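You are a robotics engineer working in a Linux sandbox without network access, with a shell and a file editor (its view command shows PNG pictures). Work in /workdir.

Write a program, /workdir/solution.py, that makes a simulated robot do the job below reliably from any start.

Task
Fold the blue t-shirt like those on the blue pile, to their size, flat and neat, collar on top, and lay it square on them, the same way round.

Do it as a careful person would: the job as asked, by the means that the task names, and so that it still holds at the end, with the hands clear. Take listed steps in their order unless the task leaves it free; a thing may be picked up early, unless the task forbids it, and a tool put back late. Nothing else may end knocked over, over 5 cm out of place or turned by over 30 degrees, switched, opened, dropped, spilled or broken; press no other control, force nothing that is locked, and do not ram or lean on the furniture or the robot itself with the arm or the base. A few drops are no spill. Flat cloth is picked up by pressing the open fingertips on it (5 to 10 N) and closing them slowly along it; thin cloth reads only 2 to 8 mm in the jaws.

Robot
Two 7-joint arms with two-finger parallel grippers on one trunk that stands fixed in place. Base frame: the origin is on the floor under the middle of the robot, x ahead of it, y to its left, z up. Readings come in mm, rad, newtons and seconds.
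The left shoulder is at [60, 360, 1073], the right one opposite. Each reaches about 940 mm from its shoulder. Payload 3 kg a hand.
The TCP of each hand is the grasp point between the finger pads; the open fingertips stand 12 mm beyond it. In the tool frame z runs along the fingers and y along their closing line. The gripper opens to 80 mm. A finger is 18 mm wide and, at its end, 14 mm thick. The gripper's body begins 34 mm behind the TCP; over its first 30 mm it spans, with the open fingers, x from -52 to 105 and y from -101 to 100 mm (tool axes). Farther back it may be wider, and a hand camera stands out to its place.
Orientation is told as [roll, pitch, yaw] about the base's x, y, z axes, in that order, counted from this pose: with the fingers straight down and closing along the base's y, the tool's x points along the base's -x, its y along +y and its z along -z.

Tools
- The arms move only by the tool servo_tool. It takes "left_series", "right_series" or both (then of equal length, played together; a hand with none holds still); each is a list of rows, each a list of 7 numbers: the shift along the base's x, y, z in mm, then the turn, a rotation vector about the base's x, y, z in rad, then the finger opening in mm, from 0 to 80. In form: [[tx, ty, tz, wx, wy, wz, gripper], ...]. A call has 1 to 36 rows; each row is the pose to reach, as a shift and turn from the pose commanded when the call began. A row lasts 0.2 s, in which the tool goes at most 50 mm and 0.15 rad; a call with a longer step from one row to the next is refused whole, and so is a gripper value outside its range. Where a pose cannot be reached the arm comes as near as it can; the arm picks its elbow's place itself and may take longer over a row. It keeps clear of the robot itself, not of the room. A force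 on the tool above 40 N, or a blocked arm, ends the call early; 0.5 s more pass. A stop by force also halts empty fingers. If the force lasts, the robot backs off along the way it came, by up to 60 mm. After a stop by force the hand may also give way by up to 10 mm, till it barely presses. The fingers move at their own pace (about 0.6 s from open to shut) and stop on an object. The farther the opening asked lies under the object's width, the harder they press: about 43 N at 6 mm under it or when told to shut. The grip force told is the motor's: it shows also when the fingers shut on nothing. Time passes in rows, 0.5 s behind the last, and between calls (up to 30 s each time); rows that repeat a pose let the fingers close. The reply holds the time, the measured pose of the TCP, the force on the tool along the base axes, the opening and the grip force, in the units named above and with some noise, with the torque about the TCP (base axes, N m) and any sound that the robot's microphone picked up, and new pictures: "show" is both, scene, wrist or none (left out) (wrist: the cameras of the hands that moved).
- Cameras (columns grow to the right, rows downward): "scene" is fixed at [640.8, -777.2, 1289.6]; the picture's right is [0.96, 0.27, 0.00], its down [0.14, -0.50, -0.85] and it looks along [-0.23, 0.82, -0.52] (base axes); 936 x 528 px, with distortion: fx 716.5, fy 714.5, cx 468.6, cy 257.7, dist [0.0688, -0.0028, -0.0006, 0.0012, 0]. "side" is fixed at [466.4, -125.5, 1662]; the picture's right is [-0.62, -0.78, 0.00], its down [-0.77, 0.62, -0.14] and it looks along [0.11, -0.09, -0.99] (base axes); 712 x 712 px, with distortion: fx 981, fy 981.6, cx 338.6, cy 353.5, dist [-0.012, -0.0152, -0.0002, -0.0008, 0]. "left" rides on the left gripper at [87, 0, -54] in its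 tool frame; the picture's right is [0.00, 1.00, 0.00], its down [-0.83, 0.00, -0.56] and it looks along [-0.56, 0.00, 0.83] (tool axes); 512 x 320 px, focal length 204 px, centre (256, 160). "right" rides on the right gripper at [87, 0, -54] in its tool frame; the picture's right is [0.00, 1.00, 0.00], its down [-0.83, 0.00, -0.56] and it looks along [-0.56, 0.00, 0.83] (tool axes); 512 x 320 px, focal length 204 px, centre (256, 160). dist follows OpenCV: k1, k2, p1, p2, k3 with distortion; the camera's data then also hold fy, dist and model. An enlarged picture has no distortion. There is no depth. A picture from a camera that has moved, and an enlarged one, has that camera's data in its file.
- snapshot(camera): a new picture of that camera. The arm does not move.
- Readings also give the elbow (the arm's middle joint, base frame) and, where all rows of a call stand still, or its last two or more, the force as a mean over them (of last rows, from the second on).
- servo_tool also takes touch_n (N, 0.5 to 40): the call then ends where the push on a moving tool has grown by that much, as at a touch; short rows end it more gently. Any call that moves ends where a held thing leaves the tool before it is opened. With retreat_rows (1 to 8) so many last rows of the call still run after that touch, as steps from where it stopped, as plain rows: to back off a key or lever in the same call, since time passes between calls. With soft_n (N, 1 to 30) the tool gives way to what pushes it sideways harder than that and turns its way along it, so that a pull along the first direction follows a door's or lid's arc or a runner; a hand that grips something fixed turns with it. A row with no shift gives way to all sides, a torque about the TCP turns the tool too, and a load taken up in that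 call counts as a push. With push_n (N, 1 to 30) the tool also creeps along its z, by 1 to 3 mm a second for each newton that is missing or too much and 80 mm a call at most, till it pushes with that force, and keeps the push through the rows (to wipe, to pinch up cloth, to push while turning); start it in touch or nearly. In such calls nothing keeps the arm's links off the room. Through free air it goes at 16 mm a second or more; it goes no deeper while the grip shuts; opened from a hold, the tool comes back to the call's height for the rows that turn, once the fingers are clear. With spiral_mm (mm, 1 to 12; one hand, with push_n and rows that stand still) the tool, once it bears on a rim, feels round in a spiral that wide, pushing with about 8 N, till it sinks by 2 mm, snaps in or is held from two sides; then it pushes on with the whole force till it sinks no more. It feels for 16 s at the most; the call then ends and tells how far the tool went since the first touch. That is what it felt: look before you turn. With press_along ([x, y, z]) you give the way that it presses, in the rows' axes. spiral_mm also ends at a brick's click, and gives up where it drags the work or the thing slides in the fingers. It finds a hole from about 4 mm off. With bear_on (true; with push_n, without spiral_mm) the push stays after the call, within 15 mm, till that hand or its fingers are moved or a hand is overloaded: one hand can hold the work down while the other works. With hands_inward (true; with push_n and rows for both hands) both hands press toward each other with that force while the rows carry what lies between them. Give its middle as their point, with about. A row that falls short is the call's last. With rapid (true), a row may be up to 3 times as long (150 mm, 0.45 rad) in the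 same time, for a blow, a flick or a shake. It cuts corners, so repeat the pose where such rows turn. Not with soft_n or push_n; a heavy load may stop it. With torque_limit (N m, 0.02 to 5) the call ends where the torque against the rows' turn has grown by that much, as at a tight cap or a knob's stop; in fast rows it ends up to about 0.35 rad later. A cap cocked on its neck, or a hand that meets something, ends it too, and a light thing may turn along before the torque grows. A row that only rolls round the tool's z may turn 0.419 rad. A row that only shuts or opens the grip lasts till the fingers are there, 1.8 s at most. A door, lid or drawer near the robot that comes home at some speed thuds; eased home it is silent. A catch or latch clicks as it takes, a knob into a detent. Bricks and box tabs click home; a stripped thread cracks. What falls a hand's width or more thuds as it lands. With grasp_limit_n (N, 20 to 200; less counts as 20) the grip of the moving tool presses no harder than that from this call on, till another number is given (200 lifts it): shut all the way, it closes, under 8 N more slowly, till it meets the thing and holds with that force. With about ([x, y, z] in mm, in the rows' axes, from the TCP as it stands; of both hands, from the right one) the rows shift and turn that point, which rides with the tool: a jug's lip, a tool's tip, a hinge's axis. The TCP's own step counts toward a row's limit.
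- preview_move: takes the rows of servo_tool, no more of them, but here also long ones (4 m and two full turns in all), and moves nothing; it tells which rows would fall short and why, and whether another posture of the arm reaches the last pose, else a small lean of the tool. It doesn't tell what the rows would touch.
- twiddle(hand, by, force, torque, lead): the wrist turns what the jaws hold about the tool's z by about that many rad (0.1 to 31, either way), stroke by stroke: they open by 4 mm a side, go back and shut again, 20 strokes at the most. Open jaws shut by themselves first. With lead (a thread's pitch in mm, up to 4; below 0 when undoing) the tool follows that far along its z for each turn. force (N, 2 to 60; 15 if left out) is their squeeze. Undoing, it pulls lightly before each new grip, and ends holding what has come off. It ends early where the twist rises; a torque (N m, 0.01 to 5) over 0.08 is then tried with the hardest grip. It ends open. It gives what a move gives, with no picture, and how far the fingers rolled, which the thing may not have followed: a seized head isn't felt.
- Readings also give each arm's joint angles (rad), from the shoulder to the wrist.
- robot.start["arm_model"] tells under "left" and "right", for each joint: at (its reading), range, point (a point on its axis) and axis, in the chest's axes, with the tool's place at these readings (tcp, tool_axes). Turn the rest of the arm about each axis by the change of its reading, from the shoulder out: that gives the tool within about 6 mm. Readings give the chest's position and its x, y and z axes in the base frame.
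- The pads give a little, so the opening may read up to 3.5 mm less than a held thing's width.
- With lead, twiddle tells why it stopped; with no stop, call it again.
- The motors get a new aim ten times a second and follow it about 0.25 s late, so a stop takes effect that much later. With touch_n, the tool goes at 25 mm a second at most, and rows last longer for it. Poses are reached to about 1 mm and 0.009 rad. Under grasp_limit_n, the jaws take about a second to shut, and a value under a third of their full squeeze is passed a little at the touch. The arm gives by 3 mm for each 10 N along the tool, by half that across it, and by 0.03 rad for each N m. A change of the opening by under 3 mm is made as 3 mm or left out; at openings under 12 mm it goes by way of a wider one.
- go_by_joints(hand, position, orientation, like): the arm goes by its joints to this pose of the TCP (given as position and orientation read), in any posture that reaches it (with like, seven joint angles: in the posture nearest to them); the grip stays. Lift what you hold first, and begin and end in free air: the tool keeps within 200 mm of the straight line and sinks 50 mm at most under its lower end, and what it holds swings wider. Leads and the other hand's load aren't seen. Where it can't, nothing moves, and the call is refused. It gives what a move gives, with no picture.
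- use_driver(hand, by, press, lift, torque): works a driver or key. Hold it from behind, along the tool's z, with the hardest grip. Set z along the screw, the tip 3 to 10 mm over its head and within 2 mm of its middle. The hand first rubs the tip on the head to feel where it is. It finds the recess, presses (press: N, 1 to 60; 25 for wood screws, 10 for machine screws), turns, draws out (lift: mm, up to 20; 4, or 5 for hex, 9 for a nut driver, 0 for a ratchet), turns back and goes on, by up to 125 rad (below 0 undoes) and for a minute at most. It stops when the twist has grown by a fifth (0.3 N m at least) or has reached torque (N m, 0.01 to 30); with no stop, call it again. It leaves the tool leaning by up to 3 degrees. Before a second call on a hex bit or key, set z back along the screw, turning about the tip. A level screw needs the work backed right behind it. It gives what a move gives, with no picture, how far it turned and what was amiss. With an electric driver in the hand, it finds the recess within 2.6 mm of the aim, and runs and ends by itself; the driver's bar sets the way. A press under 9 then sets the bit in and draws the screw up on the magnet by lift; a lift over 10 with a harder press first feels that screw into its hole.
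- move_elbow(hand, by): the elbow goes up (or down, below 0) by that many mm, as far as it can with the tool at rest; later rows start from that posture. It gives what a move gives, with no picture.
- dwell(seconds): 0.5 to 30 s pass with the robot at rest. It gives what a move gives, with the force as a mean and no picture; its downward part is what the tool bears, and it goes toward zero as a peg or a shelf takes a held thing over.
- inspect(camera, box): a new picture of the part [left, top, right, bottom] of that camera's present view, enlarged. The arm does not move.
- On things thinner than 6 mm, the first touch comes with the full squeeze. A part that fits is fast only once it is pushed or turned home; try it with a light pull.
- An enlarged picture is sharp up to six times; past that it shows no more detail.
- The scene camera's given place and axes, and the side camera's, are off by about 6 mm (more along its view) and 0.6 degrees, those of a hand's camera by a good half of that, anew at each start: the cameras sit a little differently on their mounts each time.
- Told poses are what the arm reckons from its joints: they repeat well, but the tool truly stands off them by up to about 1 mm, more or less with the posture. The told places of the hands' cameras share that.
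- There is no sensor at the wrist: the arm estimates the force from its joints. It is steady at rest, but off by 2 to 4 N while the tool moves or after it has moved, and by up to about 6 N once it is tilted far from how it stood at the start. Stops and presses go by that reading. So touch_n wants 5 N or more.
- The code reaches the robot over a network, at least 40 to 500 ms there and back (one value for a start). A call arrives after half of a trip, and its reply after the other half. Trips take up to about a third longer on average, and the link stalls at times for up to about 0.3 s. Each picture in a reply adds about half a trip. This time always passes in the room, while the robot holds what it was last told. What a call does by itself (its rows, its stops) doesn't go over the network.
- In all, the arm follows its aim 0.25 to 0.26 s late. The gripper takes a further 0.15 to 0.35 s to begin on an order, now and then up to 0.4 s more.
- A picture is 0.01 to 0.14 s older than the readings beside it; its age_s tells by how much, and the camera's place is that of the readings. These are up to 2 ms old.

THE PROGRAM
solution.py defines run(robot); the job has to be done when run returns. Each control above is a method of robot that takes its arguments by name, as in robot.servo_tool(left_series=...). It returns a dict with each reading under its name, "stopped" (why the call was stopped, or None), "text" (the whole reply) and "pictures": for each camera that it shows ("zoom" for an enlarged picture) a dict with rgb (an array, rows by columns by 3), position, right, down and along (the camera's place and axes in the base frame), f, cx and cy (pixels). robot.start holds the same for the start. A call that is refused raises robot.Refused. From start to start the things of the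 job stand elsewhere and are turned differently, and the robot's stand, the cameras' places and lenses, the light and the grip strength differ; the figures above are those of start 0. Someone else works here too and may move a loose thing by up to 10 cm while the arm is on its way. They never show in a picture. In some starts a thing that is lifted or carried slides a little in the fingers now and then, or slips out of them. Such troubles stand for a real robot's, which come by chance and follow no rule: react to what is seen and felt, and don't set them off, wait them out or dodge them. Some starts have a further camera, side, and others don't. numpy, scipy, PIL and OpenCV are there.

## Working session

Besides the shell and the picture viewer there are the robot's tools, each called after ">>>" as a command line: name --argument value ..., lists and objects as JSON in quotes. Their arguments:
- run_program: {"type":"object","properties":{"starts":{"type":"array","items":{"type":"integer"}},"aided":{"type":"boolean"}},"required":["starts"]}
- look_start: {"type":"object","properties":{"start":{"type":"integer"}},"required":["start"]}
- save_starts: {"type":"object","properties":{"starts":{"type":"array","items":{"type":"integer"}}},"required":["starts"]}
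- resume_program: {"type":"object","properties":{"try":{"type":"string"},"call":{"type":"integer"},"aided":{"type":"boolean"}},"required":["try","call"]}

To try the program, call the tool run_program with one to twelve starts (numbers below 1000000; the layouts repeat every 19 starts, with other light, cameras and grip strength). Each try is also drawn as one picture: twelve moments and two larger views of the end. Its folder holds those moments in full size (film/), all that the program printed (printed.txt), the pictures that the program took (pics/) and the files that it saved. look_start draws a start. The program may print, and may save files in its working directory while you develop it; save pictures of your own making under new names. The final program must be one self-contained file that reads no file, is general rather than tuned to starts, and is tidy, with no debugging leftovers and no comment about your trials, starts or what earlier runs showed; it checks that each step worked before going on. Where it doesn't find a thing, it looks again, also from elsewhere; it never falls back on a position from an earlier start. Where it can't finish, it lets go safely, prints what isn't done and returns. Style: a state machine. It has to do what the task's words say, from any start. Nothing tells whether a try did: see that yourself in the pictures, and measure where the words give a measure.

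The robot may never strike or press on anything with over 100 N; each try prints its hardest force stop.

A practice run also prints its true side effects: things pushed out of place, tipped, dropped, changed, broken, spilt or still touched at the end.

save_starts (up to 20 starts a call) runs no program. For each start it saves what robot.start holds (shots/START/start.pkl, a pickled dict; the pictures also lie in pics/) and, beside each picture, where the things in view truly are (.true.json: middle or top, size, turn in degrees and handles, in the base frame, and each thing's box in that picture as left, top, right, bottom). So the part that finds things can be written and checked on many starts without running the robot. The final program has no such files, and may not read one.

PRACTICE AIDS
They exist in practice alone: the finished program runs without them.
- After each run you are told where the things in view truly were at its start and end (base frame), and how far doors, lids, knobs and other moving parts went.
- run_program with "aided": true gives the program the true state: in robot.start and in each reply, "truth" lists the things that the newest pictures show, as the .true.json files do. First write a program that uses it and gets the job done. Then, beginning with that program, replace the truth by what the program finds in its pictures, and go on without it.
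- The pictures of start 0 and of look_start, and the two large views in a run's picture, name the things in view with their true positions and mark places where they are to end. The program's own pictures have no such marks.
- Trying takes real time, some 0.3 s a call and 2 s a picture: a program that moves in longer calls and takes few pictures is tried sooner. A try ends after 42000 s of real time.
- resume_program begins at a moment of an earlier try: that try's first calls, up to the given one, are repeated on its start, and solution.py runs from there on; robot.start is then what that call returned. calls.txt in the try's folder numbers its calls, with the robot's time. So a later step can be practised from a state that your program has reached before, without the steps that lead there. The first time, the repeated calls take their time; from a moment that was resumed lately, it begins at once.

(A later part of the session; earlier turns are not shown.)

View /workdir/v/a.jpg

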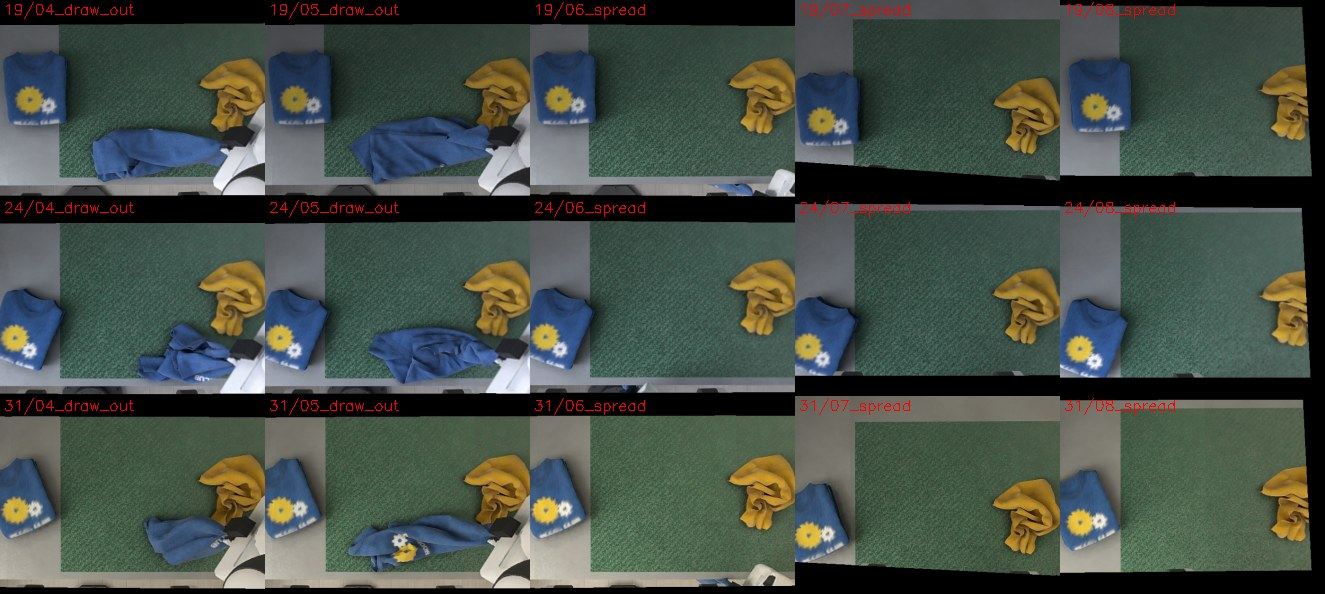

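```bash
cd /workdir; ls; wc -l dev/*.py
```

```text
__pycache__
dev
mk.sh
mont.py
pics
runs
shots
solution.py
start0
summ.sh
tmatch.py
tops.py
tv.py
v
zoomtop.py
   45 dev/a_geom.py
  237 dev/b_arms.py
  153 dev/base.py
  100 dev/c_eyes.py
  159 dev/d_shirt.py
   16 dev/e1.py
   12 dev/e2.py
   22 dev/e3.py
   27 dev/e4.py
   49 dev/e5.py
   15 dev/e6.py
   13 dev/e7.py
   25 dev/e8.py
  425 dev/e_job.py
  105 dev/f_fold.py
   22 dev/x_dev.py
   57 dev/x_exp.py
   43 dev/y_hooks.py
 1525 total
```

```bash
cd /workdir; cat dev/a_geom.py dev/b_arms.py
```

```text
"""Spread a crumpled t-shirt, fold it and lay it on the pile of folded ones.

Lengths are in mm and angles in rad, in the robot's base frame.
"""
import cv2
import numpy as np
from scipy import ndimage as ndi
from scipy.spatial import cKDTree
from scipy.spatial.transform import Rotation

HANDS = ("left", "right")
SIDE = {"left": 1.0, "right": -1.0}
OTHER = {"left": "right", "right": "left"}


# ---------------------------------------------------------------- geometry

def unit(v):
    return np.asarray(v, float) / max(np.linalg.norm(v), 1e-9)


def heading(a):
    return np.array([np.cos(a), np.sin(a)])


def angle(v):
    return float(np.arctan2(v[1], v[0]))


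def wrap(a, period=2 * np.pi):
    return (a + period / 2) % period - period / 2


def turn(a):
    return np.array([[np.cos(a), -np.sin(a)], [np.sin(a), np.cos(a)]])


def dist(a, b):
    return float(np.linalg.norm(np.asarray(a) - np.asarray(b)))


def at(xy, z):
    return np.array([xy[0], xy[1], z], float)


# ---------------------------------------------------------------- arms
# A pose is [x, y, z, yaw, lean x, lean y, opening]; the fingertips lean from
# straight down along the lean vector.

DOWN = np.diag([-1.0, 1.0, -1.0])
CAMERA = np.array([87.0, 0.0, -54.0])
WRIST_RANGE = (265.0, 700.0)
UPPER_ARM, FOREARM = 327.0, 393.0
HAND_BALLS = np.array([[0, -50, -75, 52], [0, 0, -75, 52], [0, 50, -75, 52], [0, 0, -15, 25],
                       [87, 0, -54, 35], [0, 0, -150, 55], [0, 0, -215, 58]], float)
UNDERSIDE = np.array([[x, y, -34] for x in (-35, 35) for y in (-100, -50, 0, 50, 100)]
                     + [[-52, 0, -34], [105, 0, -34]], float)


def shoulder(hand):
    return np.array([60.0, 360.0 * SIDE[hand], 1073.0])


def azimuth(hand, p):
    return angle(np.asarray(p)[:2] - shoulder(hand)[:2])


def tool_axes(pose):
    tilt = Rotation.from_rotvec([pose[5], -pose[4], 0]).as_matrix()
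    spin = np.eye(3)
    spin[:2, :2] = turn(pose[3])
    return tilt @ spin @ DOWN


def wrist(hand, pose):
    z = tool_axes(pose)[:, 2]
    flange = pose[:3] - 207 * z
    back = shoulder(hand) - flange
    return flange + 88 * unit(back - z * (back @ z))


def stretch(hand, pose):
    return dist(wrist(hand, pose), shoulder(hand))


def yaw_range(hand, p):
    middle = azimuth(hand, p) - 0.785 * SIDE[hand]
    return middle - 2.65, middle + 2.65


def within_reach(hand, pose):
    """The pose with its yaw and lean changed as little as the arm needs."""
    pose = pose.copy()
    pose[3] = np.clip(pose[3], *yaw_range(hand, pose))
    outward = heading(azimuth(hand, pose))
    for _ in range(120):
        reach = stretch(hand, pose)
        if WRIST_RANGE[0] <= reach <= WRIST_RANGE[1] or np.linalg.norm(pose[4:6]) > 1.1:
            break
        pose[4:6] += outward * (0.01 if reach > WRIST_RANGE[1] else -0.01)
    return pose


def balls(hand, pose):
    """Spheres (x, y, z, radius) round the hand and the forearm."""
    low = wrist(hand, pose)
    line = unit(low - shoulder(hand))
    reach = stretch(hand, pose)
    along = (reach ** 2 + UPPER_ARM ** 2 - FOREARM ** 2) / (2 * reach)
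    up = unit(np.array([0, 0, 1.0]) - line * line[2])
    elbow = shoulder(hand) + along * line + up * np.sqrt(max(UPPER_ARM ** 2 - along ** 2, 0))
    arm = [[*(low + (elbow - low) * t), 62 + 30 * t] for t in np.linspace(0, 1, 6)]
    centres = pose[:3] + HAND_BALLS[:, :3] @ tool_axes(pose).T
    return np.vstack([np.c_[centres, HAND_BALLS[:, 3]], arm])


def gap(a, b):
    apart = np.linalg.norm(a[:, None, :3] - b[None, :, :3], axis=2)
    return float((apart - a[:, None, 3] - b[None, :, 3]).min())


def yaw_to_close(hand, direction):
    """The handiest yaw at which the fingers close along a direction."""
    usual = -SIDE[hand] * 1.7
    return usual + wrap(angle(direction) + np.pi / 2 - usual, np.pi)


def table_poses(hand, p, wish, slack, heights):
    """(cost, pose) for pinching at p with level fingertips, closing within slack of yaw wish."""
    found = []
    low, high = yaw_range(hand, p)
    for change in np.arange(-15, 16) * np.pi / 8:
        yaw, off = wish + change, abs(wrap(change, np.pi))
        if off > slack + 1e-6 or not low <= yaw <= high:
            continue
        for lean in (0, -0.2, 0.2, -0.4, -0.6):
            pose = np.array([*p, yaw, *(lean * heading(yaw)), 40.0])
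            if WRIST_RANGE[0] <= stretch(hand, pose) <= WRIST_RANGE[1]:
                body = pose[:3] + UNDERSIDE @ tool_axes(pose).T
                sunk = max(0.0, np.max(heights(body) - body[:, 2]))
                found.append((off + 0.15 * abs(change) + 1.5 * abs(lean) + sunk / 10, pose))
    return sorted(found, key=lambda item: item[0])


def plan_pinch(targets, slack, heights, fixed=None):
    """(cost, poses) for targets {hand: (point, yaw)}, or None if they cannot be met."""
    options = {h: [(c, pose, balls(h, pose))
                   for c, pose in table_poses(h, *targets[h], slack, heights)] for h in targets}
    for h, pose in (fixed or {}).items():
        options[h] = [(0.0, pose, balls(h, pose))]
    if not all(options.values()):
        return None
    if len(options) == 1:
        return next((found[0][0], {h: found[0][1]}) for h, found in options.items())
    best = None
    for left in options["left"]:
        for right in options["right"]:
            cost = left[0] + right[0]
            if best and cost >= best[0]:
                break
            clear = gap(left[2], right[2])
            cost += max(0.0, 60 - clear) / 30
            if clear >= 25 and (not best or cost < best[0]):
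                poses = {"left": left[1], "right": right[1]}
                best = (cost, {h: poses[h] for h in targets})
    return best


class Arms:
    """Moves the hands through waypoints and keeps the newest readings."""

    def __init__(self, robot):
        self.robot = robot
        self.now = robot.start
        self.pose = {}
        for hand in HANDS:
            self.read_pose(hand, 80.0 if self.width(hand) > 16 else 0.0)

    def width(self, hand):
        return self.now[hand + "_grip_width"]

    def place(self, hand):
        return self.pose[hand][:3].copy()

    def read_pose(self, hand, opening):
        p = np.array(self.now[hand + "_position"], float)
        axes = Rotation.from_euler("xyz", self.now[hand + "_orientation"]).as_matrix() @ DOWN
        lean = unit(axes[:2, 2]) * np.arccos(np.clip(-axes[2, 2], -1, 1))
        spin = Rotation.from_rotvec([lean[1], -lean[0], 0]).as_matrix().T @ axes @ DOWN
        middle = np.mean(yaw_range(hand, p))
        self.pose[hand] = np.array([*p, middle + wrap(angle(spin[:2, 0]) - middle), *lean, opening])

    def rows(self, legs):
        """Poses of each moving hand, row by row, through legs [{hand: changes, options}]."""
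        hands = [h for h in HANDS if any(h in leg for leg in legs)]
        aim = {h: self.pose[h].copy() for h in hands}
        rows = {h: [self.pose[h]] for h in hands}
        for leg in legs:
            begin = {h: aim[h].copy() for h in hands}
            for h in hands:
                for key, part in (("p", slice(0, 3)), ("z", 2), ("yaw", 3), ("lean", slice(4, 6)),
                                  ("grip", 6)):
                    aim[h][part] = leg.get(h, {}).get(key, aim[h][part])
            step = leg.get("step", 45.0)
            count = max(leg.get("rows", 1), *(int(np.ceil(dist(aim[h][:3], begin[h][:3]) / step))
                                              for h in hands))
            for _ in range(6):
                new = {h: [within_reach(h, begin[h] + (aim[h] - begin[h]) * k / count)
                           for k in range(1, count + 1)] for h in hands}
                swing = max(np.linalg.norm(np.diff([rows[h][-1]] + new[h], axis=0)[:, 3:6],
                                           axis=1).max() for h in hands)
                if swing <= 0.14:
                    break
                count = int(np.ceil(count * swing / 0.135))
            for h in hands:
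                rows[h] += new[h]
        return {h: rows[h][1:] for h in hands}

    def move(self, *legs, **options):
        """Run the legs; False if the motion was cut short."""
        rows = self.rows(legs)
        for first in range(0, len(next(iter(rows.values()))), 36):
            series = {}
            for h in rows:
                base, part = self.pose[h], rows[h][first:first + 36]
                back = tool_axes(base).T
                series[h + "_series"] = [
                    [*(r[:3] - base[:3]).tolist(),
                     *Rotation.from_matrix(tool_axes(r) @ back).as_rotvec().tolist(),
                     float(np.clip(r[6], 0, 80))] for r in part]
                self.pose[h] = part[-1]
            self.now = self.robot.servo_tool(show="none", **series, **options)
            short = bool(self.now["stopped"]) or "out of reach" in self.now["text"]
            if short or "push_n" in options:
                for h in rows:
                    self.read_pose(h, self.pose[h][6])
            if short:
                return False
        return True

    def clearance(self, legs):
        """The least gap between the two arms on the way through the legs."""
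        rows = self.rows(legs)
        count = len(next(iter(rows.values())))
        return min(gap(*(balls(h, rows[h][k] if h in rows else self.pose[h]) for h in HANDS))
                   for k in range(count))

    def travel(self, goals, level):
        """Bring empty hands to their poses above the level, in an order that keeps them apart."""
        rise = {h: {"z": max(self.pose[h][2], level)} for h in goals}
        to = {h: aim_at(goals[h]) for h in goals}
        aside = {h: aim_at(parked(h)) for h in goals}
        orders = [[to], [{h: to[h]} for h in goals], [{h: to[h]} for h in reversed(goals)],
                  [aside, to], [{h: aside[h]} for h in goals] + [to],
                  [{h: aside[h]} for h in reversed(goals)] + [to]]
        gaps = []
        for order in orders:
            gaps.append(self.clearance([rise, *order]))
            if gaps[-1] >= 20:
                break
        arrived = self.move(rise, *orders[int(np.argmax(gaps))])
        for hand in goals:
            self.raise_elbow(hand)
        return arrived

    def raise_elbow(self, hand):
        """Bring back an elbow that has wandered from above the arm."""
        if dist(self.now[hand + "_elbow"], balls(hand, self.pose[hand])[-1, :3]) > 110:
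            try:
                self.now = self.robot.move_elbow(hand=hand, by=300)
            except self.robot.Refused:
                pass


def aim_at(pose):
    return {"p": pose[:3], "yaw": pose[3], "lean": pose[4:6], "grip": pose[6]}


def parked(hand):
    return np.array([440.0, 600.0 * SIDE[hand], 1170.0, -SIDE[hand] * np.pi * 0.6, 0.0, 0.0, 80.0])
```

```bash
cd /workdir; cat dev/c_eyes.py dev/d_shirt.py
```

```text
# ---------------------------------------------------------------- pictures
# Pictures are redrawn as seen from straight above: rows run toward the robot,
# columns to its right.

CELL = 1.5
FAR, LEFT = 1150.0, 600.0
GRID = np.stack(np.meshgrid(FAR - CELL * np.arange(700), LEFT - CELL * np.arange(1000),
                            indexing="ij"), -1)
ZOOMS = ([128, 0, 384, 160], [128, 60, 384, 220])
FINGERS_ROW = 220
MAT_TINT = (1.29, 1.15)  # green over red and over blue, in white light


def cell(xy):
    """Row and column of base-frame points."""
    index = np.rint((np.array([FAR, LEFT]) - np.asarray(xy)[..., :2]) / CELL).astype(int)
    return (np.clip(index[..., 0], 0, GRID.shape[0] - 1),
            np.clip(index[..., 1], 0, GRID.shape[1] - 1))


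def filled(outline):
    area = np.zeros(GRID.shape[:2], "u1")
    cv2.fillPoly(area, [np.stack(cell(outline)[::-1], 1)], 1)
    return area > 0


def grown(mask, by):
    return cv2.distanceTransform((~mask).astype("u1"), cv2.DIST_L2, 5) * CELL <= by


def blobs(mask, least):
    """Connected parts of at least that area, largest first."""
    labels, _ = ndi.label(ndi.binary_opening(mask, iterations=2))
    areas = np.bincount(labels.ravel()) * CELL ** 2
    return [labels == k for k in np.argsort(-areas) if k and areas[k] >= least]


def sample(picture, points):
    """The picture's colours at a grid of points in the room; black where it does not see them."""
    ray = points - np.asarray(picture["position"])
    depth = np.maximum(ray @ np.asarray(picture["along"]), 1e-3)
    u = picture["f"] * (ray @ np.asarray(picture["right"])) / depth + picture["cx"] - 0.5
    v = picture["f"] * (ray @ np.asarray(picture["down"])) / depth + picture["cy"] - 0.5
    height, width = picture["rgb"].shape[:2]
    colours = cv2.remap(picture["rgb"], u.astype("f4"), v.astype("f4"), cv2.INTER_LINEAR)
    return colours * ((u >= 0) & (u <= width - 1) & (v >= 0) & (v <= height - 1))[..., None]


def level_of(pictures, region, levels):
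    """The height at which two pictures agree best over a grid of places."""
    def detail(picture, z):
        grey = sample(picture, np.dstack([region, np.full(region.shape[:2], z)])).mean(2)
        seen = ndi.binary_erosion(grey > 0, iterations=6)
        return np.tanh((ndi.gaussian_filter(grey, 1) - ndi.gaussian_filter(grey, 3)) / 3) * seen

    def agreement(z):
        a, b = (detail(picture, z) for picture in pictures)
        both = (a != 0) & (b != 0)
        return np.sum(a * b) / np.sqrt(np.sum(a[both] ** 2) * np.sum(b[both] ** 2) + 1)

    return float(max(levels, key=agreement))


class View:
    """Pictures of one camera pose, redrawn on the level plane at height z."""

    def __init__(self, pictures, z):
        self.z, self.eye = z, np.asarray(pictures[0]["position"])
        points = np.dstack([GRID, np.full(GRID.shape[:2], z)])
        self.rgb = np.zeros(points.shape, np.uint8)
        for picture in pictures:
            colours = sample(picture, points)
            seen = colours.any(2)
            both = seen & self.rgb.any(2)
            exposure = self.rgb[both].mean() / colours[both].mean() if both.any() else 1.0
            self.rgb[seen] = np.clip(colours[seen] * exposure, 0, 255)
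        self.seen = ndi.binary_erosion(self.rgb.any(2), iterations=3)
        r, g, b = np.moveaxis(cv2.GaussianBlur(self.rgb, (0, 0), 1).astype(float) + 3, -1, 0)
        mat = (g > 1.12 * r) & (g > b)
        if mat.sum() > 5000:
            r = r * np.clip(np.median(g[mat] / r[mat]) / MAT_TINT[0], 0.85, 1.15)
            b = b * np.clip(np.median(g[mat] / b[mat]) / MAT_TINT[1], 0.85, 1.15)
        self.light = (r + g + b) / 3
        self.blue = (b / g > 1.22) & (b / r > 1.45)
        self.green = (g / r > 1.13) & (g / b > 1.05)
        self.yellow = (r / b > 1.7) & (g / b > 1.4)
        self.grey = np.maximum.reduce([r, g, b]) < 1.3 * np.minimum.reduce([r, g, b])

    def shown_at(self, xy, z):
        """Where points at height z appear in this view."""
        return self.eye[:2] + (xy - self.eye[:2]) * (self.eye[2] - self.z) / (self.eye[2] - z)

    def with_print(self, cloth):
        """A blue mask together with the yellow and white print in it."""
        between = ~grown(~grown(cloth, 45), 45)
        white = self.grey & (self.light > 1.9 * np.median(self.light[cloth]))
        ink = grown(between & (self.yellow | white), 4) & between
        return blobs(ndi.binary_fill_holes(cloth | ink), 0)[0]


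# ---------------------------------------------------------------- the shirt
# Shirt coordinates: along, from the collar's tips to the hem, and across.

HALF_OUTLINE = np.array([[16, 0], [12, 32], [0, 52], [17, 66], [40, 131], [104, 246], [180, 196],
                         [168, 163], [427, 165]], float)
OUTLINE = np.vstack([HALF_OUTLINE, (HALF_OUTLINE * [1, -1])[:0:-1]])


def resample(loop, spacing):
    """Evenly spaced points round a closed line, with their outward normals."""
    loop = np.asarray(loop, float)
    ahead = np.roll(loop, -1, 0)
    if np.sum(loop[:, 0] * ahead[:, 1] - loop[:, 1] * ahead[:, 0]) < 0:
        loop = loop[::-1]
    closed = np.vstack([loop, loop[:1]])
    run = np.r_[0, np.cumsum(np.linalg.norm(np.diff(closed, axis=0), axis=1))]
    marks = np.linspace(0, run[-1], max(8, int(run[-1] / spacing)), endpoint=False)
    points = np.stack([np.interp(marks, run, closed[:, k]) for k in (0, 1)], 1)
    tangent = ndi.gaussian_filter1d(points, 4.0 / spacing, axis=0, order=1, mode="wrap")
    normals = tangent[:, ::-1] * [1, -1]
    return points, normals / np.maximum(np.linalg.norm(normals, axis=1, keepdims=True), 1e-9)


EDGE, EDGE_NORMALS = resample(OUTLINE, 5.0)


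def edge_near(point, radius):
    return np.linalg.norm(EDGE - point, axis=1) < radius


PARTS = {("neck", 0): edge_near([10, 0], 85)}
for _side in (1, -1):
    PARTS["sleeve", _side] = edge_near([145, 200 * _side], 78)
    PARTS["shoulder", _side] = edge_near([40, 131 * _side], 50)
    PARTS["hem", _side] = edge_near([427, 165 * _side], 70)
PART_WEIGHT = {"neck": 1.0, "sleeve": 2.0, "shoulder": 0.3, "hem": 0.7}


class Patch:
    """A piece of cloth in a view from above."""

    def __init__(self, view, blue):
        self.mask = mask = view.with_print(blue)
        gears = blobs(view.yellow & mask, 300)
        self.gear = GRID[gears[0]].mean(0) if gears else None
        self.points = GRID[mask]
        self.centre = self.points.mean(0)
        self.area = mask.sum() * CELL ** 2
        rim = max(cv2.findContours(mask.astype("u1"), cv2.RETR_EXTERNAL, cv2.CHAIN_APPROX_NONE)[0],
                  key=len)[:, 0]
        self.edge, self.normals = resample(GRID[rim[:, 1], rim[:, 0]], 3.0)
        self.tree = cKDTree(np.c_[self.edge, 12 * self.normals])

    def inward(self, tip, radius=35):
        return unit(self.points[np.linalg.norm(self.points - tip, axis=1) < radius].mean(0) - tip)

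    def inside_edge(self, near, depth):
        """The point that deep inside the nearest bit of the edge."""
        rim = self.edge[np.argmin(np.linalg.norm(self.edge - near, axis=1))]
        return rim + depth * self.inward(rim)

    def corners(self):
        """(sharpness, point) of the outline's outward corners, sharpest first."""
        before, after = np.roll(self.edge, 10, 0) - self.edge, np.roll(self.edge, -10, 0) - self.edge
        bend = -np.sum((before + after) * self.normals, 1) / 60
        peaks = (bend == ndi.maximum_filter1d(bend, 13, mode="wrap")) & (bend > 0.35)
        return sorted(zip(bend[peaks], self.edge[peaks]), key=lambda item: -item[0])


class Frame:
    """Coordinates on the table: along a direction from an origin, and across to its left."""

    def __init__(self, origin, direction):
        self.origin, self.direction = np.asarray(origin, float), direction

    def place(self, points):
        return self.origin + np.asarray(points, float) @ turn(self.direction).T

    def own(self, points):
        return (np.asarray(points, float) - self.origin) @ turn(self.direction)


class Oblong(Frame):
    """The rectangle of a folded patch, from the middle of its end that lies against the direction."""

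    def __init__(self, patch, direction):
        for _ in range(3):
            off = wrap(np.arctan2(*patch.normals.T[::-1]) - direction - np.pi / 2, np.pi)
            direction += np.mean(off[np.abs(off) < 0.3]) if (np.abs(off) < 0.3).any() else 0.0
        edge, normals = patch.edge @ turn(direction), patch.normals @ turn(direction)

        def side(axis, sign):
            return sign * np.percentile(sign * edge[sign * normals[:, axis] > 0.8, axis], 70)

        near, left, right = side(0, -1), side(1, 1), side(1, -1)
        super().__init__(turn(direction) @ [near, (left + right) / 2], direction)
        self.length, self.width = edge[:, 0].max() - near, left - right
        self.fill = patch.area / (self.length * self.width)

    def middle(self):
        return self.place([self.length / 2, 0])

    def outline(self):
        return self.place([[a * self.length, c * self.width / 2]
                           for a, c in ((0, 1), (1, 1), (1, -1), (0, -1))])


class Layout(Frame):
    """The flat shirt's outline set on a patch, and how well each part of it shows there."""

    def __init__(self, patch, origin, direction):
        super().__init__(origin, direction)
        for limit in (18, 14, 11, 9, 9):
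            apart, index = self.pair_up(patch)
            near = apart < limit
            if near.sum() < 10:
                break
            mine, normals = self.place(EDGE[near]), patch.normals[index[near]]
            middle = mine.mean(0)
            lever = np.sum((mine - middle) @ turn(np.pi / 2).T * normals, 1) / 100
            terms = np.c_[normals, lever]
            miss = np.sum((patch.edge[index[near]] - mine) * normals, 1)
            step = np.linalg.solve(terms.T @ terms + 0.5 * np.eye(3), terms.T @ miss)
            self.origin = middle + step[:2] + turn(step[2] / 100) @ (self.origin - middle)
            self.direction += step[2] / 100
        fit = np.clip((15 - self.pair_up(patch)[0]) / 8, 0, 1)
        self.shown = {part: float(fit[where].mean()) for part, where in PARTS.items()}
        self.traced = float(fit.mean())
        area = filled(self.place(OUTLINE))
        self.overlap = float((patch.mask & area).sum() / (patch.mask | area).sum())
        self.inside = float(area[patch.mask].mean())
        self.score = (sum(PART_WEIGHT[part[0]] * max(0.0, shown - 0.5) * 2
                          for part, shown in self.shown.items()) + 2 * self.traced + self.inside)

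    def pair_up(self, patch):
        normals = EDGE_NORMALS @ turn(self.direction).T
        return patch.tree.query(np.c_[self.place(EDGE), 12 * normals])


def find_layouts(patch):
    """Ways in which the flat outline matches the patch's edge, best first."""
    weight = 0.3 + sum(PART_WEIGHT[part[0]] * where for part, where in PARTS.items())
    seen = np.arctan2(patch.normals[:, 1], patch.normals[:, 0])
    own = np.arctan2(EDGE_NORMALS[:, 1], EDGE_NORMALS[:, 0])
    pivot, bins = np.array([180.0, 0.0]), np.arange(-480, 481, 8.0)
    directions = np.radians(np.arange(0, 360, 4))
    votes = []
    for direction in directions:
        i, j = np.nonzero(np.abs(wrap(seen[:, None] - own[None] - direction)) < 0.3)
        spots = patch.edge[i] - (EDGE[j] - pivot) @ turn(direction).T - patch.centre
        votes.append(ndi.gaussian_filter(np.histogram2d(*spots.T, [bins, bins], weights=weight[j])[0], 0.7))
    votes = np.array(votes)
    peaks = np.argwhere(votes == ndi.maximum_filter(votes, (5, 7, 7), mode="wrap"))
    peaks = peaks[np.argsort(-votes[tuple(peaks.T)])[:60]]
    layouts = [Layout(patch, patch.centre + bins[[i, j]] + 4 - turn(directions[k]) @ pivot, directions[k])
               for k, i, j in peaks]
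    return sorted(layouts, key=lambda layout: -layout.score)
```

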